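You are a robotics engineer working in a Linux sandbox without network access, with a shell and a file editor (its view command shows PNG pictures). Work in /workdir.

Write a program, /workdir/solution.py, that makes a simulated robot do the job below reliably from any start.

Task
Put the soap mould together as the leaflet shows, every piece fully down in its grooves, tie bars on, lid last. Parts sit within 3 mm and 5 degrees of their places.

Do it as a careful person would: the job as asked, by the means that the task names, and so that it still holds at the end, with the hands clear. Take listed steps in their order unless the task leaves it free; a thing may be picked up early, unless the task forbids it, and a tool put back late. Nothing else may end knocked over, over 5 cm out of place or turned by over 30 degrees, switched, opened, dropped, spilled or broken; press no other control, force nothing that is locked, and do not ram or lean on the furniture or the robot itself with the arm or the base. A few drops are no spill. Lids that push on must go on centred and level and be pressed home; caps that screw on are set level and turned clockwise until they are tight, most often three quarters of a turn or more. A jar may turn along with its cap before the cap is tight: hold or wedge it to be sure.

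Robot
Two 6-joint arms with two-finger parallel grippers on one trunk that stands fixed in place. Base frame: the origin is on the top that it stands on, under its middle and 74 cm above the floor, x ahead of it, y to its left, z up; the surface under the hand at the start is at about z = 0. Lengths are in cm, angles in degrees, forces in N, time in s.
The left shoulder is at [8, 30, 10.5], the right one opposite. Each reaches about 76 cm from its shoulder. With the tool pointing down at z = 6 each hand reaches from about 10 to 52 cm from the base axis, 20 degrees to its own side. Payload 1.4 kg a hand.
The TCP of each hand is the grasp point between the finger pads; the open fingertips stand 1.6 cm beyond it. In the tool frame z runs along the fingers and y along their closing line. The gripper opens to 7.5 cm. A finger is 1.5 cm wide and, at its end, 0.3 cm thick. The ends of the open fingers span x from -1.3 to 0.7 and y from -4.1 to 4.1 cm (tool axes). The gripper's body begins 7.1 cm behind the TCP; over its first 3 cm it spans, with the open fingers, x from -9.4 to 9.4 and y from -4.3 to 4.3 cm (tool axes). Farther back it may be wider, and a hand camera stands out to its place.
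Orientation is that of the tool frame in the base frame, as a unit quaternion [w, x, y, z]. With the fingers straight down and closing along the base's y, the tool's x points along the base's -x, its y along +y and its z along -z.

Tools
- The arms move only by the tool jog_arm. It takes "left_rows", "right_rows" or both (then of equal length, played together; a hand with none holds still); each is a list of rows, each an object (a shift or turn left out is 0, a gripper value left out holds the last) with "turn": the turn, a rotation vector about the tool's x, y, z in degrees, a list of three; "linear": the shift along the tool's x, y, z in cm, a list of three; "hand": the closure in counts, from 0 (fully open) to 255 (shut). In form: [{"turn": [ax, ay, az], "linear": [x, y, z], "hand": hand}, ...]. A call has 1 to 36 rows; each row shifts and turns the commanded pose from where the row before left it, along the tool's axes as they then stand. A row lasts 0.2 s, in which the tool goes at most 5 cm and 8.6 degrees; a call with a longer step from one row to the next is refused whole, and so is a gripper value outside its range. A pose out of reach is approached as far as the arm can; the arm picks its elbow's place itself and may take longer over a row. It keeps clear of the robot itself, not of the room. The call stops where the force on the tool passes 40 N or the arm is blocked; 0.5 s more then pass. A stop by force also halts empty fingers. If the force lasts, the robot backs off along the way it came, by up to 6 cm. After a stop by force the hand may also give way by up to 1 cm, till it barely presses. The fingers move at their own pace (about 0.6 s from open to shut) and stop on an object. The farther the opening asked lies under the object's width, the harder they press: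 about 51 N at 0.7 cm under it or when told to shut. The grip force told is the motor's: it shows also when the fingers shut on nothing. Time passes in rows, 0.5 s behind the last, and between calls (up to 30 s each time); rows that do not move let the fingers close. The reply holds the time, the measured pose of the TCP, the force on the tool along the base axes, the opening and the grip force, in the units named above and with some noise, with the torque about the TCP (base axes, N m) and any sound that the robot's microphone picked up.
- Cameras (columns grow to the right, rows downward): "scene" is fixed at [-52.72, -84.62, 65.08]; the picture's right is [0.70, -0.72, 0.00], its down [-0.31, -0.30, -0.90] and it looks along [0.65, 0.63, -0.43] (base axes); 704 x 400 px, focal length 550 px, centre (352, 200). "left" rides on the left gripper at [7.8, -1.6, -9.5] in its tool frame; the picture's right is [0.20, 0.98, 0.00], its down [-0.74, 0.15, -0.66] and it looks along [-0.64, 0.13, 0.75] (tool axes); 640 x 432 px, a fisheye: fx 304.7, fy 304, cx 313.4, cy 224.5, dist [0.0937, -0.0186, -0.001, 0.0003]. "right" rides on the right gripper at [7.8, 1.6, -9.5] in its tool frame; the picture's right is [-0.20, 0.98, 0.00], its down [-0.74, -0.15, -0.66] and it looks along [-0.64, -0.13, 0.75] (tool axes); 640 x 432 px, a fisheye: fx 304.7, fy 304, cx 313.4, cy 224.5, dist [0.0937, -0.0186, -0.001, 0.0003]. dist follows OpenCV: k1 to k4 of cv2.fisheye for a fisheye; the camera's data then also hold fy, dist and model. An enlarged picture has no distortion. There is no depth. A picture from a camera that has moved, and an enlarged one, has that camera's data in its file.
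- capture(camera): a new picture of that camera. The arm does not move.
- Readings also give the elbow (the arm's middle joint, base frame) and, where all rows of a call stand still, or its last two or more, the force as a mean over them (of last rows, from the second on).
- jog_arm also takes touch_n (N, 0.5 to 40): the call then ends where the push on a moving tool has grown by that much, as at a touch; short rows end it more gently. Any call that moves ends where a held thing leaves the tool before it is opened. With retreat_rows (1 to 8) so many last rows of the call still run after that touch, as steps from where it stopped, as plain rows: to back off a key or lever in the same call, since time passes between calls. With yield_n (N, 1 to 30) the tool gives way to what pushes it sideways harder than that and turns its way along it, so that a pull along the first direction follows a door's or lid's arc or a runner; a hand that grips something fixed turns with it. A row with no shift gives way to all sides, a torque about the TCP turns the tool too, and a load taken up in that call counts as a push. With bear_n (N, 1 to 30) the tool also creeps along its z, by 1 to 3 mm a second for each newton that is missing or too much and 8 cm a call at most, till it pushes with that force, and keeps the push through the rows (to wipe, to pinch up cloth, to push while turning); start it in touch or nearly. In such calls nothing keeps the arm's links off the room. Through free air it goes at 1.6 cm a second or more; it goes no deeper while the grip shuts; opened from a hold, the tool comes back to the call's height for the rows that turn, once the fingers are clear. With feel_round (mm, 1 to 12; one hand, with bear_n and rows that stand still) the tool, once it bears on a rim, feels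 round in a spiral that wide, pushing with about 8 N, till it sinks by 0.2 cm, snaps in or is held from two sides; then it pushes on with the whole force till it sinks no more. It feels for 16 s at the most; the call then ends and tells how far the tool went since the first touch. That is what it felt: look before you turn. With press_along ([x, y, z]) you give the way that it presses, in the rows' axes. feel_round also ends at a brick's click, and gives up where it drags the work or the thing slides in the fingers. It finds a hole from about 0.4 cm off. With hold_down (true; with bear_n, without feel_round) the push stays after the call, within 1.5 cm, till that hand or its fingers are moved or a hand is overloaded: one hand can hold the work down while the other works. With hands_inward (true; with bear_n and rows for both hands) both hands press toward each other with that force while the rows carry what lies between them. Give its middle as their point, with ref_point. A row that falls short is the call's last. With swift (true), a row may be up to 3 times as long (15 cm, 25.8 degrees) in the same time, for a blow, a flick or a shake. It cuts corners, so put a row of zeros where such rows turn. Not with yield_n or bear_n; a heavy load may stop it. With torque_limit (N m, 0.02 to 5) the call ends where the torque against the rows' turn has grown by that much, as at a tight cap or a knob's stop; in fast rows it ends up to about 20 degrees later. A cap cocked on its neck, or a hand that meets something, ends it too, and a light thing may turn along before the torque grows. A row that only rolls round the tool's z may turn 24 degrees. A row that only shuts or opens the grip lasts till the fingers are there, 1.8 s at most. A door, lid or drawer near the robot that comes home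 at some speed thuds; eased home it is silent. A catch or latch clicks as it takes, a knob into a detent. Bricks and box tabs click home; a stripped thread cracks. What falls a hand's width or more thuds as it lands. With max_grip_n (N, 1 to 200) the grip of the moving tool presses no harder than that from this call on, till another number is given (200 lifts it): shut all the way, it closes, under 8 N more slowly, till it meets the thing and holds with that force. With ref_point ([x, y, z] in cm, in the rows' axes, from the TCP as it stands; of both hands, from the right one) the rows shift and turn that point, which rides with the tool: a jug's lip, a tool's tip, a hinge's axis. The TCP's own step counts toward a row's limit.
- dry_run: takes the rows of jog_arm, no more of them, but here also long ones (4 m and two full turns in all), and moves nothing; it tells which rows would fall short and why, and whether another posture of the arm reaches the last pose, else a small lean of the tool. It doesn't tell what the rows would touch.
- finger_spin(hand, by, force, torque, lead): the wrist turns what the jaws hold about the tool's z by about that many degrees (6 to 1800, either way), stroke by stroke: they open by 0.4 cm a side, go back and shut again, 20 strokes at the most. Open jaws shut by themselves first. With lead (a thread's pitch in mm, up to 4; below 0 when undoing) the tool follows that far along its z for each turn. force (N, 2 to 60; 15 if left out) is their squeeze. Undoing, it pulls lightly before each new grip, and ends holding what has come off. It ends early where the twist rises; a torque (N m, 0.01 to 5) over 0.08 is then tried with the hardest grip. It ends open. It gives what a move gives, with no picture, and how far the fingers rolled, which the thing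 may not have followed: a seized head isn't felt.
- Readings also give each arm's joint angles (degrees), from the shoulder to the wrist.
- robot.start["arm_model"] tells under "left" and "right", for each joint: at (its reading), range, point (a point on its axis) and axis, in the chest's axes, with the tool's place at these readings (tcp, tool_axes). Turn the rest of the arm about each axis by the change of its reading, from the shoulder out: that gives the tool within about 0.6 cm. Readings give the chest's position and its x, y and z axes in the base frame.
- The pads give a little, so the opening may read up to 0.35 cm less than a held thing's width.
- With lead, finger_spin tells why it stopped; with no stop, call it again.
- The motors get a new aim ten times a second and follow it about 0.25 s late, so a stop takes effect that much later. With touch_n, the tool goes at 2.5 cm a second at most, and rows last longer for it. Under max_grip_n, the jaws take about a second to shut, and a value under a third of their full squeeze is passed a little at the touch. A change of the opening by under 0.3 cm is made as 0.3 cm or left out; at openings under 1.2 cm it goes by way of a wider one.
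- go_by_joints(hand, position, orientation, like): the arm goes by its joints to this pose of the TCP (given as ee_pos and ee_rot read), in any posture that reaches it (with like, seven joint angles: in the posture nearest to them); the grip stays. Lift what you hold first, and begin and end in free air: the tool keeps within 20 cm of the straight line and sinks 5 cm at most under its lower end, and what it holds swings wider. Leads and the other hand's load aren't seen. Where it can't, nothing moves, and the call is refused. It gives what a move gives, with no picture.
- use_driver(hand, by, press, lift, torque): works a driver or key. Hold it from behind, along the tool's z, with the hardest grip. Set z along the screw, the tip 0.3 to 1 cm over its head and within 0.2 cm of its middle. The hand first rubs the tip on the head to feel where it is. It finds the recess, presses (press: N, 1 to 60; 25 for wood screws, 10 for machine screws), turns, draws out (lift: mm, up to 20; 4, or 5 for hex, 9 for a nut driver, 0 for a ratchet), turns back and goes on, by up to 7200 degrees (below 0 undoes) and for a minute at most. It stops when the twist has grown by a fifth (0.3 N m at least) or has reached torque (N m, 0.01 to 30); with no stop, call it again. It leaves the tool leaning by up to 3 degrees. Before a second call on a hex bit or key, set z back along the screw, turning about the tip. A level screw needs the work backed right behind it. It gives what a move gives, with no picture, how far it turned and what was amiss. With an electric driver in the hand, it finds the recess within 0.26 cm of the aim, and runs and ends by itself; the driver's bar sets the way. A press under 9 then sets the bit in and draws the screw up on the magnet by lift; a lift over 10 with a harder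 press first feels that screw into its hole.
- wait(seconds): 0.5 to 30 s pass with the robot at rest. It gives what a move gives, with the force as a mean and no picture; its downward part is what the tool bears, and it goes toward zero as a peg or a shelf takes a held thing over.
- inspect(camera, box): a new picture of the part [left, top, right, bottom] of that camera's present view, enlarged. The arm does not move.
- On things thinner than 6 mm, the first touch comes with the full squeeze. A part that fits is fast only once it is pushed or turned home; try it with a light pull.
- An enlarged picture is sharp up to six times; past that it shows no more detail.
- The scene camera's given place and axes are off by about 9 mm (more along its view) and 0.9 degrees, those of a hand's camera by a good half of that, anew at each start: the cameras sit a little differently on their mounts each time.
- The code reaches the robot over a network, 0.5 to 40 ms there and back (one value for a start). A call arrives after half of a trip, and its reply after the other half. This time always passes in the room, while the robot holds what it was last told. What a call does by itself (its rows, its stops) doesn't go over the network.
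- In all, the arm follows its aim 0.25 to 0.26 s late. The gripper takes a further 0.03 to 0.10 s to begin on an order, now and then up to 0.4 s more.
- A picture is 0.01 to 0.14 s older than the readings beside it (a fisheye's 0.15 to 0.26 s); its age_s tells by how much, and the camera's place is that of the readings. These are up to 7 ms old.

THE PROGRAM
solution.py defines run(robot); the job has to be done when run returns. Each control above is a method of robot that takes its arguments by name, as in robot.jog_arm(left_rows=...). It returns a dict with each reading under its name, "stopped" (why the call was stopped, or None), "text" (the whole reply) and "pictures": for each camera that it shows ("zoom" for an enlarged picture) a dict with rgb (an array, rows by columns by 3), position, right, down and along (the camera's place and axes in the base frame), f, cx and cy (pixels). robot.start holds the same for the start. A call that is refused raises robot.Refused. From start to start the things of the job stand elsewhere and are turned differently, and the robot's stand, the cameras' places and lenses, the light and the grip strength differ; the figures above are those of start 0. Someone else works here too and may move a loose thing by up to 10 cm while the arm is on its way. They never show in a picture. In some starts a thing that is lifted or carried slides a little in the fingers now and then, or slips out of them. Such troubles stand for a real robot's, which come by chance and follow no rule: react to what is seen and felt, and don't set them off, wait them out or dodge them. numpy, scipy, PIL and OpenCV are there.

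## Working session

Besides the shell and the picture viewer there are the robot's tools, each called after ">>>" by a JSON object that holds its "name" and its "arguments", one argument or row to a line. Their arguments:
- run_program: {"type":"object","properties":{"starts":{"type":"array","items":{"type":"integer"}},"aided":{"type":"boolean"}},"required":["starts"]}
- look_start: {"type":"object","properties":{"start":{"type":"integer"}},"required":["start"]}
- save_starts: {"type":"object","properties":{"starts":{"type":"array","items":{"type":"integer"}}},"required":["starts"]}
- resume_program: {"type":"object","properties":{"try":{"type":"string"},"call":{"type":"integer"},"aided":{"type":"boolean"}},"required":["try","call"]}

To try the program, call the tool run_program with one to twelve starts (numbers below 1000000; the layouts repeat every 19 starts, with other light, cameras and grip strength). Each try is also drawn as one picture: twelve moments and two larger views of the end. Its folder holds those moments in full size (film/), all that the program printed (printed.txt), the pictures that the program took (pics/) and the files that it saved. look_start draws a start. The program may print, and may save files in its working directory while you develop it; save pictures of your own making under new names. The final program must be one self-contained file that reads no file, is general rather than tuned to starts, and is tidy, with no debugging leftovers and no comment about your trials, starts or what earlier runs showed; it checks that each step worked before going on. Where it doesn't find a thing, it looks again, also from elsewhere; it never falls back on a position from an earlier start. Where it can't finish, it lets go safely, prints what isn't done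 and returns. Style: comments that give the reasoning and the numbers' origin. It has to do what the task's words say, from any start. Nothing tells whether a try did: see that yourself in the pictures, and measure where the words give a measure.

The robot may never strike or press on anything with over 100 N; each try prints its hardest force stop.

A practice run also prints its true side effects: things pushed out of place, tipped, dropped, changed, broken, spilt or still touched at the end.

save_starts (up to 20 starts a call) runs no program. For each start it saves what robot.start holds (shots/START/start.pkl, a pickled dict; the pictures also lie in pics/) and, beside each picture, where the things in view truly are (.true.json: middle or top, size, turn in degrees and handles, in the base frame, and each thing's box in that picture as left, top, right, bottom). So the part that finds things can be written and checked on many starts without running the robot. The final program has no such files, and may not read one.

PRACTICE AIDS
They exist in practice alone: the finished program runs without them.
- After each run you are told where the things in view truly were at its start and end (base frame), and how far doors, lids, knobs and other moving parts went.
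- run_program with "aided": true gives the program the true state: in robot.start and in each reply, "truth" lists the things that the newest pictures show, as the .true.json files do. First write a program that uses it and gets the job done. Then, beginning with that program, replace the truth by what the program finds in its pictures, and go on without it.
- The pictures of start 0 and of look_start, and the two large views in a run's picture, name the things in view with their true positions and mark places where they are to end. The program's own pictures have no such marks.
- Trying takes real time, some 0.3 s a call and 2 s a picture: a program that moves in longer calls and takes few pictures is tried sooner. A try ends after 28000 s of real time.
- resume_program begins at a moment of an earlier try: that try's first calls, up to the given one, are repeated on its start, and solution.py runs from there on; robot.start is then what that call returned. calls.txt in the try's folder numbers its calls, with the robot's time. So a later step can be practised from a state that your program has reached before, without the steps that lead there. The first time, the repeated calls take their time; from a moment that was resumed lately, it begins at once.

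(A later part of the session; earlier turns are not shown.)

```bash
cd /workdir; cat src/e_hand.py src/f_find.py
```

```text
# ---------------------------------------------------------------- the arms

JOINTS = [0, 1, 3, 4, 5, 6]  # of the seven readings the third never moves
BACKLASH = np.array([0.11, 0.035, 0.01, 0.01, 0.04, 0.035]) * DEG  # how far a moving link trails its reading
DEAD_BAND = 0.2 * DEG  # how far the first joint's link trails its command, at least
FIRST_JOINT, LAST_JOINT = np.eye(6)[[0, 5]]
# The first joint follows small steps; the others stick and then jump by half a degree. So a
# correction uses the first of these sets of joints that will do.
JOINT_SETS = np.array([[1, 0, 0, 0, 0, 0], [1, 0, 0, 0, 0, 1], [1, 1, 1, 1, 0, 0], [1, 1, 1, 1, 0, 1], [1, 1, 1, 1, 1, 1]])
FULL_OPENING = 7.5
# Sizes of the arm's errors: the joints' zeros, their sag for each N m, the seat of the whole arm,
# and a slack of the tool that changes from move to move.
SLACK = spread(0.07, 0.07, 0.07, 0.17, 0.17, 0.17)
ARM_DOUBT = np.r_[np.full(6, 1.8 * DEG), np.array([0.1, 0.15, 0.15, 0.7, 0.7, 0.5]) * DEG,
                  spread(0.7, 0.4, 0.4, 0.5, 0.9, 0.5), SLACK]
FINGERS, PALM = (finger_shape(-1), finger_shape(1)), palm_shape()
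BODY = np.array([(x, y, -7.1) for x in np.linspace(-9.4, 9.4, 11) for y in np.linspace(-4.3, 4.3, 5)])


class Trouble(Exception):
    """A step did not come out as it should."""


class Slip(Trouble):
    """The held part has left the fingers."""


def aimed(lean):
    """A tool that points down and leans ahead along x, with its camera behind it."""
    return turn(y=180 - lean)


def read_pose(position, quaternion):
    w, vector = quaternion[0], np.array(quaternion[1:], float)
    return pose(rot(2 * np.arctan2(np.linalg.norm(vector), w) * unit(vector)), position)


def row(start, end):
    step = to_twist(inv(start) @ end)
    return {'linear': step[:3].tolist(), 'turn': (step[3:] / DEG).tolist()}


def camera_pose(data):
    return pose(nearest_rotation(np.array([data['right'], data['down'], data['along']]).T), data['position'])


class Hand:
    """One arm. Its poses are true ones: the readings with the learned errors added."""

    def __init__(self, world, robot, side):
        self.world, self.robot, self.side = world, robot, side
        model, chest = robot.start['arm_model'][side], np.array(robot.start['chest position'])
        self.home, self.points = np.array(model['at'])[JOINTS] * DEG, np.array(model['point'])[JOINTS] + chest
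        self.axes, self.limits = unit(np.array(model['axis'])[JOINTS]), np.array(model['range'])[JOINTS].T * DEG
        self.home_tool = pose(nearest_rotation(np.array(model['tool_axes']).T), model['tcp'] + chest)
        self.foot = shift(*self.points[0])
        self.at = world.reserve(ARM_DOUBT)
        self.slack = slice(self.at.stop - 6, self.at.stop)

        self.reading = read_pose(robot.start[side + '_ee_pos'], robot.start[side + '_ee_rot'])
        self.command, self.joints = self.reading, self.home
        self.lead, self.trail = 0.0, np.eye(4)  # what the command has beyond the tool: in the first joint, and else
        self.held, self.width, self.gripped = None, 0.0, None  # a part, and its width and pose when it was taken
        self.camera = Thing(world, side + ' camera')
        self.camera.put(self, inv(self.reading) @ camera_pose(robot.start['pictures'][side]),
                        spread(0.35, 0.35, 0.8, 0.5, 0.5, 0.5))
        self.fingers = [Thing(world, side + ' finger', shape, 'grip') for shape in FINGERS]
        self.palm = Thing(world, side + ' palm', PALM, 'grip')
        self.palm.put(self, np.eye(4), np.zeros(6))
        self.read(robot.start)

    # ---- geometry

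    def chain(self, joints):
        """The tool's pose at these joint angles, and the joints' axes and points."""
        R, p, axes, points = np.eye(3), np.zeros(3), [], []
        for axis, point, angle in zip(self.axes, self.points, joints - self.home):
            axes.append(R @ axis)
            points.append(R @ point + p)
            R = R @ rot(axis * angle)
            p = points[-1] - R @ point
        return pose(R, p) @ self.home_tool, np.array(axes), np.array(points)

    def loads(self, joints):
        """The torques of the arm's weight (N m), from rough masses of its links."""
        tool, axes, points = self.chain(joints)
        middles = np.array([points[0], points[1:3].mean(0), points[2:4].mean(0), points[3], points[4],
                            apply(tool, (-3.5, 0, -9))])
        weights = np.array([0, 13, 10, 4.5, 4, 7])[:, None] * -UP / 100
        return np.array([np.cross(middles[j:] - points[j], weights[j:]).sum(0) @ axes[j] for j in range(6)])

    def inverse(self, goal, joints, limits):
        """Joint angles for a pose of the bare model, and by how much they miss it (cm; 3 degrees count as one)."""
        scale = np.array([1, 1, 1, 20, 20, 20])
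        for _ in range(40):
            tool, axes, points = self.chain(joints)
            miss = scale * np.r_[goal[:3, 3] - tool[:3, 3], rotvec(goal[:3, :3] @ tool[:3, :3].T)]
            slope = scale[:, None] * np.c_[np.cross(axes, tool[:3, 3] - points), axes].T
            pinned = np.where(joints <= limits[0], miss @ slope < 0, (joints >= limits[1]) & (miss @ slope > 0))
            slope[:, pinned] = 0
            step = np.linalg.solve(slope.T @ slope + 0.1 * np.eye(6), miss @ slope)
            joints = np.clip(joints + step / max(1, np.abs(step).max() / 0.4), *limits)
            if np.abs(step).max() < 1e-4:
                break
        return joints, np.linalg.norm(miss)

    def errors(self):
        zeros, sag, seat, slack = self.world.state[self.at].reshape(4, 6)
        return zeros, sag, self.foot @ from_twist(seat) @ inv(self.foot), from_twist(slack)

    def true_pose(self, joints):
        zeros, sag, seat, slack = self.errors()
        return seat @ self.chain(joints + zeros + sag * self.load)[0] @ slack

    @property
    def pose(self):
        return self.true_pose(self.joints)

    def slope(self):
        zeros, sag = self.errors()[:2]
        tool, axes, points = self.chain(self.joints + zeros + sag * self.load)
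        by_joint = np.c_[np.cross(axes, tool[:3, 3] - points) @ tool[:3, :3], axes @ tool[:3, :3]].T
        slope = np.zeros((6, len(self.world.state)))
        slope[:, self.at] = np.c_[by_joint, by_joint * self.load, carry(inv(tool) @ self.foot), np.eye(6)]
        return slope

    def solve(self, goal, near=None, margin=0.7):
        """The joint readings that bring the tool to a true pose, and by how much they miss it."""
        zeros, sag, seat, slack = self.errors()
        if near is None:
            out = goal[:3, 3] - self.points[0]
            bearing = np.arctan2(out[1], out[0])
            near = np.r_[bearing, self.home[1:5], np.clip(wrap(bearing / DEG - heading(goal) + 180), -110, 110) * DEG]
        limits = self.limits + np.array([[margin], [-margin]]) * DEG
        for _ in range(2):
            error = zeros + sag * self.loads(near)
            joints, miss = self.inverse(inv(seat) @ goal @ inv(slack), near + error, limits + error)
            near = joints - error
        return near, miss

    def reaches(self, *poses, margin=3.0):
        return all(self.solve(goal, margin=margin)[1] < 0.05 for goal in poses)

    def clear(self, tool):
        """Whether the arm can come down into this pose without meeting itself. That is in question
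        only near its own foot, and there the robot's dry run tells, for a pose 5 mm nearer still."""
        out = (tool[:3, 3] - self.points[0]) * (1, 1, 0)
        if np.linalg.norm(out) > 26:
            return True
        above, down = (self.solve(pose(p=z * UP - 0.5 * unit(out)) @ tool)[0] for z in (10, 0))
        path = [*np.linspace(self.joints, above, 5)[1:], down]
        poses = [self.command, *[self.chain(joints)[0] for joints in path]]
        text = self.robot.dry_run(**{self.side + '_rows': list(map(row, poses, poses[1:]))})['text']
        return not re.search(rf'fall short: row [\d, ]*{len(path)} ', text)

    def room(self, tool, opening, apart=()):
        """The least distance of the hand in this pose from the table and from things."""
        fingers = [shape.points[::6] + (0, sign * opening / 2, 0) for sign, shape in zip((-1, 1), FINGERS)]
        points = apply(tool, np.vstack([BODY, *fingers]))
        return min(points[:, 2].min(), self.world.room(points, apart))

    # ---- readings

    def place(self, reading):
        """Takes in a new reading of the tool. The farther it has moved, the less of its slack is known."""
        distance, angle = gap(self.reading, reading)
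        keep = np.exp(-0.005 - distance / 20 - angle / 40)
        self.world.loosen(self.slack, SLACK * np.sqrt(1 - keep ** 2), keep)
        self.reading, self.motors = reading, self.inverse(reading, self.motors, self.limits + [[-1], [1]])[0]
        self.joints = np.clip(self.joints, self.motors - BACKLASH, self.motors + BACKLASH)
        self.load = self.loads(self.joints)

    def read(self, reply):
        self.motors = np.array(reply[self.side + '_joint angles'])[JOINTS] * DEG
        self.place(read_pose(reply[self.side + '_ee_pos'], reply[self.side + '_ee_rot']))
        self.opening, self.squeeze = reply[self.side + '_width'], reply[self.side + '_finger_force']
        self.force = np.array(reply[self.side + '_wrist_force'])
        for sign, finger in zip((-1, 1), self.fingers):
            finger.put(self, shift(y=sign * self.opening / 2), spread(0.02, 0.02, 0.02, 0, 0, 0))

    def capture(self):
        data = self.robot.capture(camera=self.side)['pictures'][self.side]
        self.place(camera_pose(data) @ inv(self.camera.rest))
        return Picture(data)

    def enlarge(self, picture, spot, size):
        """An enlarged picture of size cm round a point, or None if the camera doesn't show that."""
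        seen = apply(inv(self.camera.pose), spot)
        pixel = picture.project(seen)
        if seen[2] < 1 or not picture.shows(pixel, 15):
            return None
        half = np.clip(picture.f[0] * size / 2 / np.linalg.norm(seen), 50, 110)
        middle = np.clip(pixel, half, picture.size - half)
        box = [int(v) for v in np.r_[middle - half, middle + half]]
        return Picture(self.robot.inspect(camera=self.side, box=box)['pictures']['zoom'])

    def look(self, *spots, size=8.0, picture=None):
        """Improves the world from a new picture, and from enlarged ones round spots (thing, point).
        Returns the fit; things that are not where they were thought to be have no say in it."""
        pictures = [picture or self.capture()]
        traced = [thing for thing in self.world.known() if thing.paint != 'grip']
        fit = self.agree(pictures, traced)
        closer = [p for p in (self.enlarge(pictures[0], apply(spot[0].pose, spot[1]), size) for spot in spots) if p]
        if closer and fit.traced:
            fit.pictures = pictures + closer
            fit.refine((3.0, 1.8))
        fit.accept()
        return fit

    def agree(self, pictures, traced):
        """The fit of as many of these things as agree with the pictures."""
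        while True:
            fit = Fit(self.world, self.camera, pictures, traced).search().refine()
            if fit.support()[0] < 0.6 and traced:
                first = fit.support()[0], fit.step
                fit.move(-fit.step)
                if fit.search(2.5).refine().support()[0] < first[0]:
                    fit.move(first[1] - fit.step)
                    fit.refine((3.0, 1.8))
            wrong = [thing for thing in traced if fit.belief(thing) < 0.3]
            if not wrong:
                return fit
            fit.undo()
            traced = [thing for thing in traced if thing not in wrong]

    # ---- motion

    def trim(self):
        """Learns what friction and sag now keep the tool from its command. This is for free air only."""
        here = self.chain(self.joints + self.lead * FIRST_JOINT)[0]
        if gap(here, self.command)[0] > 2.5:  # too much for friction: the robot has cut the command short
            self.command = here
        self.trail = inv(here) @ self.command

    def play(self, path, opening=None, **options):
        """Moves through joint readings, a row each."""
        rows = []
        for last, joints in zip([self.joints, *path], path):
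            self.lead = np.clip(self.lead + 10 * (joints[0] - last[0]), -DEAD_BAND, DEAD_BAND)
            rows.append(self.chain(joints + self.lead * FIRST_JOINT)[0] @ self.trail)
        return self.send(rows, opening, **options)

    def send(self, commands, opening=None, rest=1, **options):
        """Sends commanded poses as rows. Returns why the arm stopped early, or None."""
        rows = []
        for command in commands:
            distance, angle = gap(self.command, command)
            count = int(max(distance / 4.8, angle / 8.3)) + 1  # a row's limits are 5 cm and 8.6 degrees
            for between in [blend(self.command, command, (k + 1) / count) for k in range(count)]:
                rows.append(row(self.command, between))
                self.command = between
        rows += [{} for _ in range(rest)]
        if opening is not None:
            rows[0]['hand'] = int(round(255 * (1 - opening / FULL_OPENING)))
        for first in range(0, len(rows), 36):
            reply = self.robot.jog_arm(**{self.side + '_rows': rows[first:first + 36]}, **options)
            self.read(reply)
            if reply['stopped']:
                self.command = self.reading
                return reply['stopped']

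    def course(self, poses, pace, start=None):
        """Joint readings along straight lines through true poses, at pace cm a row."""
        path, last = [self.joints], self.pose if start is None else start
        for goal in poses:
            distance, angle = gap(last, goal)
            count = int(max(distance / pace, angle / (2 * pace))) + 1
            for k in range(count):
                path.append(self.solve(blend(last, goal, (k + 1) / count), path[-1])[0])
            last = goal
        return path[1:]

    def line(self, *poses, pace=2.0, **options):
        return self.play(self.course(poses, pace), **options)

    def swing(self, goal, pace=3.0, **options):
        """Goes a long way: evenly in the joints, which keeps within their ranges, but with an
        even change of height and lean."""
        start, end = self.pose, self.solve(goal)[0]
        distance, angle = gap(start, goal)
        count = int(max(distance / pace, angle / (2 * pace), np.abs(end - self.joints).max() / DEG / 8)) + 1
        path = []
        for share in np.arange(1, count + 1) / count:
            joints = self.joints + share * (end - self.joints)
            between = upright(self.true_pose(joints)) @ blend(inv(upright(start)) @ start, inv(upright(goal)) @ goal, share)
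            path.append(self.solve(between, joints)[0])
        return self.play(path, **options)

    def hop(self, joints, moved=JOINT_SETS[-1]):
        """Goes to these readings from 1 cm above, and with the last joint from one side. Friction
        then holds the joints back alike each time, and as it will when the tool is lowered."""
        above = self.solve(shift(z=1) @ self.true_pose(joints), joints)[0]
        detour = moved * ((above - joints) * [0, 1, 1, 1, 0, 0] - 1.2 * DEG * LAST_JOINT)
        return self.play([joints + share * detour for share in (1, 1, 0.5, 0)] if detour.any() else [joints])

    def steer(self, errors, tries=5):
        """Corrects the pose in free air till all of errors(pose of the tool) are under 1."""
        for _ in range(tries):
            now = errors(self.pose)
            if np.abs(now).max() < 1:
                break
            slope = np.array([errors(self.true_pose(self.joints + 1e-3 * e)) - now for e in np.eye(6)]).T / 1e-3
            for moved in JOINT_SETS:
                step = np.linalg.solve((slope * moved).T @ (slope * moved) + 100 * np.eye(6), -now @ slope * moved)
                if np.abs(now + slope @ step).max() < 0.95:
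                    break
            self.trim()
            self.hop(np.clip(self.joints + step, *self.limits), moved)
        self.trim()

    def relax(self):
        """Stops pushing against whatever the hand has met."""
        self.play([self.joints])

    def grip(self, opening, **options):
        self.send([], opening, rest=5, **options)


# ---------------------------------------------------------------- finding things
# A thing is first sought by its colour and outline in a plan of the table. The edge fit then
# has to confirm the find, which also rules out the drawings on the leaflet.

CELL = 0.5
PLAN = np.dstack(np.meshgrid(np.arange(2, 68, CELL), np.arange(-64, 66, CELL)))


def ramp(value, low, high):
    return np.clip((value - low) / (high - low), 0, 1)


def evidence(tones, paint):
    """From -1 to 1: how much log colours, taken relative to the grey fingers, speak for a paint.
    Each ramp lies about half way between that paint and its nearest rival in PAINT."""
    red, green, blue = np.moveaxis(tones, -1, 0)
    is_red = ramp(red - 2 * green + blue, 0.22, 0.42)
    is_wood = ramp(red - blue, 0.29, 0.39) * (1 - is_red)
    is_white = ramp(green, 0.4, 0.6) * (1 - ramp(np.abs(red - blue), 0.08, 0.14))
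    if paint == 'blue':  # what lies on a board doesn't speak against it
        return 2 * ramp(blue - red, 0.12, 0.28) - 1 + np.maximum(is_red + is_wood, is_white)
    return 2 * {'red': is_red, 'white': is_white}.get(paint, is_wood) - 1


class Plan:
    """A picture's evidence for a paint, leaving out what known things explain or hide."""

    def __init__(self, world, picture, camera, paint):
        self.picture, self.camera, self.stride = picture, camera, 3
        pixels = np.dstack(np.meshgrid(*[np.arange(0.0, n, self.stride) for n in picture.size]))
        rays, things = picture.rays(pixels.reshape(-1, 2)) @ camera[:3, :3].T, world.known()
        reach, label, expected = trace(things, [thing.pose for thing in things], camera[:3, 3], rays)
        met = camera[:3, 3] + reach[:, None] * rays
        tones = np.log(picture.colours(pixels).reshape(-1, 3) + 2)
        grey = np.log(PAINT['grip'])
        fingers = (label > 0) & (expected == grey).all(1)  # they tell the camera's colour cast
        values = evidence(tones - np.median(tones[fingers], 0), paint) * (evidence(expected - grey, paint) < 0.5)
        self.values = values.reshape(pixels.shape[:2]).astype(np.float32)
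        self.cover = cv2.dilate(met[:, 2].reshape(pixels.shape[:2]).astype(np.float32), np.ones((3, 3)))

    def level(self, height):
        """The evidence on a level plane; 0 where the picture tells nothing."""
        seen = apply(inv(self.camera), np.dstack([PLAN, np.full(PLAN.shape[:2], height)]))
        pixels = self.picture.project(seen)
        values, cover = (cv2.remap(a, (pixels / self.stride).astype(np.float32), None, cv2.INTER_LINEAR)
                         for a in (self.values, self.cover))
        return values * (self.picture.shows(pixels) & (cover < height + 2) & (np.linalg.norm(seen, axis=2) < 60))

    def rectangles(self, size, height, count=5):
        """The best places for a rectangle that is painted inside and not round about."""
        level, rim = self.level(height), np.clip(min(size) / 4, 1.0, 2.5)
        half = int(np.hypot(*(size / 2 + rim)) / CELL) + 1
        cells = CELL * np.dstack(np.meshgrid(*[np.arange(-half, half + 1)] * 2))
        angles, scores = np.arange(-90.0, 90.0, 4.0), []
        for angle in angles:
            outside = (np.abs(cells @ turn(z=angle)[:2, :2]) - size / 2).max(2)
            inner = ramp(-outside, -CELL / 2, CELL / 2)
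            ring = ramp(-outside, -rim - CELL / 2, -rim + CELL / 2) - inner
            kernel = inner / inner.sum() - 0.5 * ring / ring.sum()
            scores.append(cv2.filter2D(level, -1, kernel, borderType=cv2.BORDER_CONSTANT))
        scores, places = np.array(scores), []
        while len(places) < count and scores.max() > 0.15:
            k, row, column = np.unravel_index(scores.argmax(), scores.shape)
            places.append(shift(*PLAN[row, column]) @ turn(z=angles[k]))
            near = np.linalg.norm(PLAN - PLAN[row, column], axis=2) < rim + 1
            scores[(np.abs(wrap(angles - angles[k], 180)) < 20)[:, None, None] & near] = -1
        return places


def unrest(thing):
    """How far a thing is from lying at rest (cm): inside something else, or with its middle beside what bears it."""
    world, family = thing.world, thing.family()
    points, middle = apply(thing.pose, thing.shape.points[::3]), apply(thing.pose, thing.shape.middle)
    borne = points[(points[:, 2] < 0.4) | (world.distances(points - 0.4 * UP, family) < 0), :2]
    if not len(borne) or world.room([middle], family) < 0:
        return np.inf
    beside = -cv2.pointPolygonTest(cv2.convexHull(borne.astype(np.float32)), tuple(middle[:2]), True)
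    return max(2 * beside, -points[:, 2].min(), -world.room(points, family))


def discover(hand, picture, thing, lies, rests):
    """Seeks a thing in a picture, in each of the ways that it may lie (turns of its own axes) and
    rest (a height, and how much that is in doubt, as it is for a thing that slants over an edge)."""
    world = hand.world
    thing.forget()
    plan = Plan(world, picture, hand.camera.pose, thing.paint)

    def attempt(place, lie, play):
        doubt = spread(1.0, 1.0, play, 5 * play, 5 * play, 3)
        thing.put(None, place @ lie, np.abs(carry(pose(lie[:3, :3].T))) @ doubt)
        return Fit(world, hand.camera, [picture], thing.family()).search(pixels=10).refine()

    def explained():
        fit = Fit(world, hand.camera, [picture], world.known()).refine((1.8,))
        fit.undo()
        share, count = fit.support()
        return count * (share - 0.55)

    def merit(fit):
        """What the thing adds to the edges that are explained: edges taken from its neighbours don't count.
        An end of it has to show. And as one picture hardly tells a higher thing from a nearer one,
        it has to rest on something."""
        (found, lengthwise), gain = fit.hits(thing.family()), 0
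        if found.sum() > 0.65 * len(found) and (found & ~lengthwise).sum() >= 4:
            likely = ramp(unrest(thing), 1.0, 0.25)
            gain = likely and likely * (explained() - without - 0.1 * fit.step @ fit.step)
        fit.undo()
        return gain

    without = explained()
    finds = []
    for lie in lies:
        low, high = np.sort(apply(lie, thing.shape.body), 0)
        for height, play in rests:
            lying = shift(*-(low + high)[:2] / 2, height - low[2]) @ lie
            for place in plan.rectangles((high - low)[:2], height + 0.75 * (high - low)[2]):
                # A slanting pose has more freedom to fit, so it has to fit better.
                finds.append((merit(attempt(place, lying, play)) * (1 - play / 2.5), place, lying, play))
    best = max(finds, key=lambda find: find[0], default=[0])
    thing.forget()
    if best[0] > 0.5 * thing.shape.size.sum():
        attempt(*best[1:]).accept()
    return thing.known
```

```bash
cd /workdir; cat src/g_seat.py src/z_run.py dev/harness.py dev/tools.py dev/lib.py dev/notes.py dev/mk.sh dev/ed.py
```

```text
# ---------------------------------------------------------------- putting a held part into its place
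# The arm is too soft to slide a part that it presses on, and a blocked part must not be forced.
# So a part is lined up by eye just above its place and lowered lightly. If it doesn't sink, it
# is lifted and tried again a little aside. A slant lets one corner go in before the other.


class Seating:
    """Poses are the held part's in the frame of its seat, both turned so that x points away from
    the camera: the part has a far end at +x and a near end at -x."""

    def __init__(self, job, hand, seat, half, attempt):
        self.job, self.hand, self.part, self.seat, self.attempt = job, hand, hand.held, seat, attempt
        self.flip = turn(z=180 * (self.part.local[0, 0] > 0))
        self.far, self.middle, self.near = np.outer([half, 0, -half], [1, 0, 0])
        self.in_view = True  # whether the pictures show enough of the part to tell a slip
        self.seen = None  # the command at the last look

    def now(self, tool=None):
        return inv(self.seat()) @ (self.hand.pose if tool is None else tool) @ self.part.local @ self.flip

    def at(self, end):
        return apply(self.now(), end)

    def tool(self, target):
        return self.seat() @ target @ self.flip @ inv(self.part.local)

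    def slanted(self, end, x, z, slant, far_y=0.0, near_y=0.0):
        """The pose with this end moved by x and z, the far end sloping down, and the ends moved aside."""
        aside = shift(y=(far_y + near_y) / 2) @ turn(z=(far_y - near_y) / (2 * self.far[0]) / DEG)
        return aside @ shift(end[0] + x, 0, z) @ turn(y=slant) @ shift(-end[0])

    def move(self, *targets, pace):
        self.job.go(self.hand, *map(self.tool, targets), pace=pace)

    def look(self, *ends):
        if self.seen is not self.hand.command:
            self.seen = self.hand.command
            self.job.look_at_mould(self.hand, *[(self.part, apply(self.flip, end)) for end in ends], slips=self.in_view)

    def arrive(self, height):
        """Brings the part high over its place, and makes sure that the mould is still there."""
        for _ in range(3):
            self.job.fly(self.hand, self.tool(height))
            if self.job.base in self.job.look_at_mould(self.hand, slips=True).traced:
                return
            self.job.find_again(self.hand, self.job.base)
        raise Trouble('the mould does not stay in its place')

    def align(self, target, far_limits, near_limits, ends=()):
        """Corrects till a picture shows both ends within their limits of the target, or for a while."""
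        def errors(tool):
            now = self.now(tool)
            off = apply(now, [self.far, self.near]) - apply(target, [self.far, self.near])
            return np.r_[(off / [far_limits, near_limits]).ravel(), now[2, 1] / (1.3 * DEG)]
        self.hand.steer(lambda tool: errors(tool) / 1.5, 3)
        for _ in range(4):
            self.look(*ends)
            done = np.abs(errors(self.hand.pose)).max() < 1
            self.hand.steer(errors)
            if done:
                return

    def hover(self, target):
        self.job.check(self.hand, self.hand.hop(self.hand.solve(self.tool(target), self.hand.joints)[0]))

    def sinks(self, end, rim, *steps):
        """Lowers the part from where it is, and tells whether this end got 5 mm under the rim.
        Friction alone may hold it back by 7 mm, so an end that is half way there is led farther."""
        targets = [step @ self.now() for step in steps]
        for path in (targets, [shift(z=-0.5) @ targets[-1]]):
            self.move(*path, pace=0.4)
            if self.at(end)[2] < rim - 0.2:
                self.look()  # the readings don't show it if the part has turned in the fingers
            if not rim - 0.5 < self.at(end)[2] < rim - 0.2:
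                break
        return self.at(end)[2] < rim - 0.5

    def down(self):
        """Lowers a part that has entered, in steps. It is led 3 mm too far, which the soft arm turns into a few newtons."""
        for wiggle in (0.0, 1.5, -1.5):
            height = self.now()[2, 3]
            for z in np.linspace(height, -0.3, int(max(height, 0) / 1.8) + 2)[1:]:
                self.move(shift(z=z) @ turn(y=wiggle), pace=0.5)
                if self.now()[2, 3] > z + 0.8:
                    break
            else:
                return
            self.move(shift(z=0.5) @ self.now(), pace=0.3)


def seat_side(seating):
    """The far corner goes into the groove short of its end. Sliding it up to that end brings the
    near corner over the groove, and the walls guide the lower edge as it comes level."""
    s, rim = seating, BASE_SIZE[2] - GROOVE_FLOOR
    s.arrive(s.slanted(s.far, -0.8, rim + 4, 4))
    for y in (0, 0.06, -0.06, 0, 0.12, -0.12, 0.18, -0.18):  # steps under the 1 mm of play
        above = s.slanted(s.far, -0.8, rim + 0.7, 4, y, y)
        s.hover(above)
        s.align(above, (0.4, 0.035, 0.3), (0.4, 0.15, 0.6))
        if s.sinks(s.far, rim, shift(z=-rim - 0.5)):
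            break
    else:
        return False
    for push in (0.3, 0.6, 0.9):
        s.move(s.slanted(s.far, push, 0.2, 4), s.slanted(s.far, push, 0.1, 1), s.slanted(s.far, 0.1, -0.2, 0), pace=0.3)
        s.look()
        if s.at(s.near)[2] < rim - 0.5:
            return True
        s.move(s.slanted(s.far, 0.0, 0.0, 4), pace=0.4)
    return False


def seat_plate(seating):
    """The far corner goes into its slot first. The loose far side then leans away by up to 5 mm,
    which leaves the near corner a wide way in, 3 mm short of its slot's bottom."""
    s, rim = seating, MOULD_TOP - BASE_SIZE[2]
    s.arrive(shift(z=rim + 3))
    # A corner that was too far back may have sunk beside the side, so a new attempt begins farther ahead.
    for x, y in ((0, 0), (0, 0.07), (-0.25, -0.07), (-0.25, 0.03), (-0.1, 0.14), (-0.1, -0.14), (-0.45, 0)):
        above = s.slanted(s.far, x - 0.2 + 0.2 * (s.attempt % 2), rim + 0.5, 10, y, y)
        s.hover(above)
        s.align(above, (0.13, 0.04, 0.25), (0.3, 0.1, 0.5), [s.far])
        if s.sinks(s.far, rim, shift(z=-1.1), shift(0.3 - x, 0, -1.65)):
            break
    else:
        return False
    s.in_view, far_y = False, y
    for k, (x, y) in enumerate(((0, 0), (0, 0.07), (0.25, -0.07), (0.4, 0.02), (0.25, 0.14), (0.25, -0.14))):
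        above = s.slanted(s.near, x + 0.25, rim + 0.5, 10, far_y, y)
        if k:
            s.hover(above)
        s.align(above, (1.0, 0.1, 0.7), (1.0, 0.04, 0.4))
        if s.sinks(s.near, rim, shift(z=-1.5)):
            s.move(s.slanted(s.near, 0.1, rim - 2.2, 0), pace=0.4)
            return True
    return False


def seat_tie(seating):
    """The pins' chamfers catch a hole from 2 mm off, so the bar goes onto both at once."""
    s, rim = seating, GROOVE_FLOOR + PIN_TOP - MOULD_TOP
    s.arrive(shift(z=rim + 3))
    for x, y in ((0, 0), (-0.2, 0), (0.2, 0), (0, 0.15), (0, -0.15), (-0.4, 0), (0.4, 0)):
        above = shift(x, y, rim + 0.5)
        s.hover(above)
        s.align(above, (0.1, 0.07, 0.3), (0.1, 0.07, 0.3))
        if s.sinks(s.middle, rim, shift(z=-1.6)):
            return True
    return False


def seat_lid(seating):
    """The tie bars leave the lid 3 mm at each end, and the mould leaves its plug 2 mm all round."""
    s, rim = seating, TIE_SIZE[2]
    s.arrive(shift(z=rim + 3))
    for x in (0, 0.2, -0.2):
        above = shift(x, 0, rim + 0.6)
        s.hover(above)
        s.align(above, (0.1, 0.1, 0.3), (0.1, 0.1, 0.3))
        if s.sinks(s.middle, rim, shift(z=-1.5)):
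            return True
    return False


def run(robot):
    job = Job(robot)
    steps = job.steps()
    for k, (name, step) in enumerate(steps):
        try:
            step()
        except (Trouble, robot.Refused) as trouble:
            print(f'Stopped, because {trouble}. Not done:', ', '.join(name for name, _ in steps[k:]))
            break
    else:
        print('The soap mould is put together.')
        return
    for hand in (job.left, job.right):
        try:
            job.let_go(hand)
        except (Trouble, robot.Refused) as trouble:
            print(f'The {hand.side} hand could not be cleared, because {trouble}.')

# ======== dev harness
import pickle,time,traceback
LOG=[]; SAVE=[True]; NOTE=[]; ROB=[None]
def note(*a): NOTE.append(' '.join(str(x) for x in a))
class Rec:
    def __init__(s,robot): s.r=robot; s.start=robot.start; s.Refused=robot.Refused; LOG.append(('start',{},robot.start)); s.truth=robot.start.get('truth'); s.n=0
    def __getattr__(s,n):
        def f(**k):
            if s.n>=CAP[0]: raise Cap()
            r=getattr(s.r,n)(**k); s.n+=1
            if 'truth' in r and n=='capture': s.truth=r['truth']
            if r.get('stopped'): print('STOPPED',s.n,r['stopped']); note('STOPPED',s.n,r['text'])
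            LOG.append((n,k,{a:b for a,b in r.items() if a!='pictures'}|({'pictures':{c:{a:b for a,b in p.items() if a!='rgb'} for c,p in r['pictures'].items()}} if 'pictures' in r else {}))); return r
        return f
def wrapm(cls,name):
    def d(g):
        old=getattr(cls,name); setattr(cls,name,lambda self,*a,**k: g(old,self,*a,**k))
    return d
@wrapm(Hand,'look')
def _(old,self,*a,**k):
    before=self.camera.pose; fit=old(self,*a,**k); n=self.robot.n
    drop=[t.name for t in self.world.known() if t not in fit.traced and t.paint!='grip']
    note('     look',n,self.side,'%.2f %d'%fit.support(),'inn',tw(inv(before)@self.camera.pose),'chi %.1f'%np.linalg.norm(fit.step),drop or '')
    if SAVE[0]:
        ims=[overlay(fit,0,1.48)[:639]]+[cv2.resize(overlay(fit,i,1),(639,639)) for i in range(1,len(fit.edges))]
        cv2.imwrite('o%03d.jpg'%n,np.hstack(ims),[1,80])
    return fit
def show(s,tag):
    T=s.now(); h=s.hand
    note(' ',h.robot.n,tag,'far',s.at(s.far)-s.far,'near',s.at(s.near)-s.near,'roll %.1f'%np.degrees(T[2,1]),'F',h.force,'tilt',np.array([np.degrees(t.local[2,1]) for t in s.job.sides]).round(1))
@wrapm(Seating,'look')
def _(old,s,*a,**k):
    if s.seen is s.hand.command: return
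    p=s.at(s.far)[1],s.at(s.near)[1]; old(s,*a,**k); show(s,'look (%.2f %.2f)'%p); NOTE[-1]+=' '+truth_note(s.job,s.part)
@wrapm(Seating,'move')
def _(old,s,*a,**k): old(s,*a,**k); show(s,'move')
PECK=[]
@wrapm(Seating,'sinks')
def _(old,s,*a,**k):
    b=s.now(); r=old(s,*a,**k); PECK.append('+' if r else '-'); note('  trial',r,'depth %.2f'%(a[1]-s.at(a[0])[2])); return r
@wrapm(Hand,'hop')
def _(old,h,j,moved=JOINT_SETS[-1]):
    b=h.joints.copy(); r=old(h,j,moved); note('       hop',h.robot.n,moved,((j-b)/DEG).round(2),'miss',((h.joints-j)/DEG).round(2)); return r
@wrapm(Job,'look_in_hand')
def _(old,s,hand,*a,**k):
    b=hand.held.local; r=old(s,hand,*a,**k); d=tw(inv(b)@hand.held.local).round(3)
    if np.abs(d).max()>0: note('     inhand',d,'w',hand.opening)
    if np.abs(d[:3]).max()>.35 or np.abs(d[3:]).max()>3: print('SLID',hand.robot.n,hand.held.name,d)
    return r
SNAP={}; JOB=[None]
@wrapm(Job,'__init__')
def _(old,s,*a,**k): old(s,*a,**k); JOB[0]=s
@wrapm(Hand,'capture')
def _(old,h,*a,**k):
    p=old(h,*a,**k); SNAP[h.robot.n]=snapshot(JOB[0]); return p
def truth_note(job,part):
    tr=ROB[0].truth
    if not tr: return ''
    for o in tr:
        if o['name']=='soap mould base': TB[0]=o
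    nm={'side':'grooved side','lid':'mould lid'}.get(part.name,part.name); c=apply(part.pose,(part.shape.bounds[0]+part.shape.bounds[1])/2)
    os_=[o for o in tr if o['name']==nm]
    if not os_ or not TB[0]: return ''
    o=min(os_,key=lambda o:np.linalg.norm(o['centre']-c)); B=truth_pose(TB[0])
    if abs(wrap(heading(B)-heading(job.base.pose)))>90: B=B@turn(z=180)
    return 'ERR %s tilt %s/%.0f'%(apply(inv(job.base.pose),c)-apply(inv(B),o['centre']),o['tilt'],np.degrees(np.arccos(min(1,part.pose[2,2]))))
TB=[None]
@wrapm(Hand,'grip')
def _(old,h,*a,**k): old(h,*a,**k); note('  grip',h.robot.n,a,h.opening,h.squeeze)
@wrapm(Job,'approach')
def _(old,s,hand,thing,grasp,*a,**k):
    r=old(s,hand,thing,grasp,*a,**k); note('  approach',hand.robot.n,thing.name,r,tw(inv(thing.pose@grasp)@hand.pose),'grasp',grasp[:3,3],round(heading(grasp))); return r
@wrapm(Job,'find_again')
def _(old,s,hand,thing,*a,**k): print('FIND',hand.robot.n,thing.name); note('FIND',hand.robot.n,thing.name); return old(s,hand,thing,*a,**k)
for _n in('nudge','put_back'):
    def _w(old,s,hand,*a,_n=_n,**k): print(_n.upper(),hand.robot.n); note('FIND',hand.robot.n,_n); return old(s,hand,*a,**k)
    wrapm(Job,_n)(_w)
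@wrapm(Job,'sits')
def _(old,s,hand,part,place):
    r=old(s,hand,part,place); note('  sits',hand.robot.n,r,tw(inv(place)@part.local),truth_note(s,part)); return r
_disc=discover
def discover(hand,picture,thing,*a,**k):
    r=_disc(hand,picture,thing,*a,**k); note('  discover',hand.robot.n,thing.name,r,*((thing.pose[:3,3],round(heading(thing.pose)),thing.pose[2,:3]) if r else ())); return r
_steps=Job.steps; SUM=[]
def steps(job): return list(steps2(job))
def steps2(job):
    for name,step in _steps(job):
        def f(name=name,step=step):
            note('=====',name,ROB[0].n); PECK.clear(); n=ROB[0].n
            try: return step()
            except Trouble: note(traceback.format_exc()); raise
            finally:
                if PECK: SUM.append('%s%s'%(name[0],''.join(PECK)+str(ROB[0].n-n)))
                if name=='placing the base': SUM.append('B(%.0f,%.0f,%.0f)'%(*job.base.pose[:2,3],heading(job.base.pose)))
                note('  placed',[(t.name[0],*tw(inv(t.rest)@t.local).round(2).tolist()) for t in job.base.family()[1:]][-1:])
        yield name,f
Job.steps=steps
_run=run
CAP=[1200]
class Cap(BaseException): pass
def run(robot):
    ROB[0]=Rec(robot)
    try: _run(ROB[0])
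    except (Exception,Cap): print(ROB[0].n,''.join(traceback.format_exc().splitlines(True)[-4:])); note(traceback.format_exc())
    finally: print(' '.join(SUM)); pickle.dump(LOG,open('log.pkl','wb')); pickle.dump(SNAP,open('snaps.pkl','wb')); open('note.txt','w').write('\n'.join(NOTE))
np.set_printoptions(precision=2,suppress=True,linewidth=200)
def overlay(fit,i=0,scale=2):
    e=fit.edges[i]; miss,w=fit.found[i]
    im=cv2.resize(np.ascontiguousarray(e.picture.rgb[...,::-1]),None,fx=scale,fy=scale,interpolation=cv2.INTER_CUBIC)
    px=e.picture.project(e.in_camera(*fit.poses())[0])
    for p,m,ww in zip(px,miss,w):
        c=(0,255,0) if ww>0.12 else (0,0,255)
        cv2.circle(im,tuple(np.round(((p+.5)*scale-.5)*16).astype(int).tolist()),16+(scale>1.5)*4,c,-1,cv2.LINE_AA,4)
    return im
def truth_pose(o):
    n=o['name']; yaw=o['yaw']+(90 if n in('divider','end board','tie bar') or 'board' in n else 0)
    return shift(o['centre'][0],o['centre'][1],o['foot_top_z'][0])@turn(z=yaw)
def tw(T):
    t=to_twist(T); t[3:]/=DEG; return t
SHAPES={'soap mould base':base_shape(),'grooved side':side_shape(),'mould lid':lid_shape(),'end board':plain(END_SIZE,'beech'),'divider':plain(DIVIDER_SIZE,'white',bevel=.06),'tie bar':plain(TIE_SIZE,'red',bevel=.08),'soap mould dividers board':rack_shape(),'soap mould sides board':stand_shape()}
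def snapshot(job):
    w=job.world; nodes=[None,job.left,job.right,job.left.camera,job.right.camera]+w.things
    ix=lambda t:[i for i,n in enumerate(nodes) if n is t][0]
    return dict(state=w.state.copy(),cover=w.cover.copy(),things=[(ix(t.parent),t.rest) for t in nodes[3:]],
      hands=[dict({k:np.copy(getattr(h,k)) for k in('reading','command','joints','motors','load','lead','trail','force')},opening=h.opening,gripped=h.gripped,width=h.width,held=ix(h.held)) for h in nodes[1:3]])
def restore(job,S):
    w=job.world; nodes=[None,job.left,job.right,job.left.camera,job.right.camera]+w.things
    w.state=S['state'].copy(); w.cover=S['cover'].copy()
    for t,(p,r) in zip(nodes[3:],S['things']): t.parent,t.rest=nodes[p],r
    for h,d in zip(nodes[1:3],S['hands']):
        for k,v in d.items(): setattr(h,k,nodes[v] if k=='held' else np.copy(v) if isinstance(v,np.ndarray) else v)
import glob,pickle,sys,os,json,time
for f in sorted(glob.glob('/workdir/src/[a-y]_*.py')): exec(compile(open(f).read(),f,'exec'))
exec(open('/workdir/dev/tools.py').read())
def montage(ims,cols,out='/workdir/pics/m.png'):
    h=max(i.shape[0] for i in ims); w=max(i.shape[1] for i in ims); L=[]
    for i in ims:
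        c=np.zeros((h,w,3),np.uint8); c[:i.shape[0],:i.shape[1]]=i; L.append(c)
    while len(L)%cols: L.append(np.zeros((h,w,3),np.uint8))
    cv2.imwrite(out,np.vstack([np.hstack(L[r:r+cols]) for r in range(0,len(L),cols)]))
class Fake:
    def __init__(s,start): s.start=start
sys.path.insert(0,'/workdir/dev')
from replay import Replay
def opened(run):
    R=Replay(run); job=Job(Fake(R.start)); S=pickle.load(open(R.dir+'/snaps.pkl','rb'))
    def at(n):
        restore(job,S[n]); side=R.L[n][1]['camera']; return getattr(job,side),Picture(R.reply(n)['pictures'][side])
    return R,job,S,at
def scatter(panels,cols,w=420,h=320,out='/workdir/pics/m.png'):
    ims=[]
    for title,x,y,c,lim in panels:
        im=np.full((h,w,3),255,np.uint8); x=np.asarray(x,float); y=np.asarray(y,float)
        x0,x1,y0,y1=lim if lim else (x.min(),x.max()+1e-9,y.min(),y.max()+1e-9)
        X=lambda v:int((v-x0)/(x1-x0)*(w-40)+35); Y=lambda v:int(h-20-(v-y0)/(y1-y0)*(h-40))
        for v in np.linspace(x0,x1,5): cv2.line(im,(X(v),20),(X(v),h-20),(215,215,215)); cv2.putText(im,'%.3g'%v,(X(v)-12,h-6),0,.35,(0,0,0))
        for v in np.linspace(y0,y1,5): cv2.line(im,(35,Y(v)),(w,Y(v)),(215,215,215)); cv2.putText(im,'%.3g'%v,(0,Y(v)+3),0,.35,(0,0,0))
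        C=[(200,0,0),(0,0,220),(0,150,0),(150,150,150),(200,0,200),(0,160,200)]
        for a,b,k in zip(x,y,c if c is not None else [0]*len(x)):
            if np.isfinite(a+b): cv2.circle(im,(X(np.clip(a,x0,x1)),Y(np.clip(b,y0,y1))),1,C[int(k)%6],-1)
        cv2.putText(im,title,(40,14),0,.45,(0,0,0)); ims.append(im)
    montage(ims,cols,out)
import sys,re,pickle,numpy as np
run=sys.argv[1]; lo,hi=int(sys.argv[2]),int(sys.argv[3]); pat=sys.argv[4] if len(sys.argv)>4 else r'look \(|move|trial|====|grip|inhand|approach|FIND|STOP'
L=pickle.load(open(f'/workdir/runs/{run}/log.pkl','rb')); base={}; b=None
for i,(n,a,r) in enumerate(L):
    for o in r.get('truth',[]) if n=='capture' else []:
        if o['name']=='soap mould base': b=(*o['centre'][:2],o['yaw'])
    base[i]=b
n=0
for line in open(f'/workdir/runs/{run}/note.txt'):
    m=re.match(r'\s*(?:look|grip|approach|FIND|=====[a-z ]*|discover)?\s*(\d+) ',line.rstrip()+' ')
    if m and 'trial' not in line: n=int(m.group(1))
    if lo<=n<=hi and re.search(pat,line):
        s=re.sub(r'\s+',' ',line.strip()).replace('[ ','[').replace(' ]',']').replace('0.','.') if False else re.sub(r'(?<![\d])0\.','.',re.sub(r'\s+',' ',line.strip()).replace('[ ','[').replace(' ]',']'))
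        print(s+(' B%s'%(base[n],) if 'look (' in line and base.get(n) else ''))
#!/bin/bash
cd /workdir; cat src/[a-z]_*.py dev/tools.py dev/harness.py "$@" > solution.py; python3 -m py_compile solution.py && wc -l solution.py
def sub(f,a,b,cnt=1):
    s=open(f).read(); assert a in s,(f,a); open(f,'w').write(s.replace(a,b,cnt))
def between(f,a,b,new):
    s=open(f).read(); i=s.index(a); j=s.index(b,i) if b else len(s); open(f,'w').write(s[:i]+new+s[j:])
```

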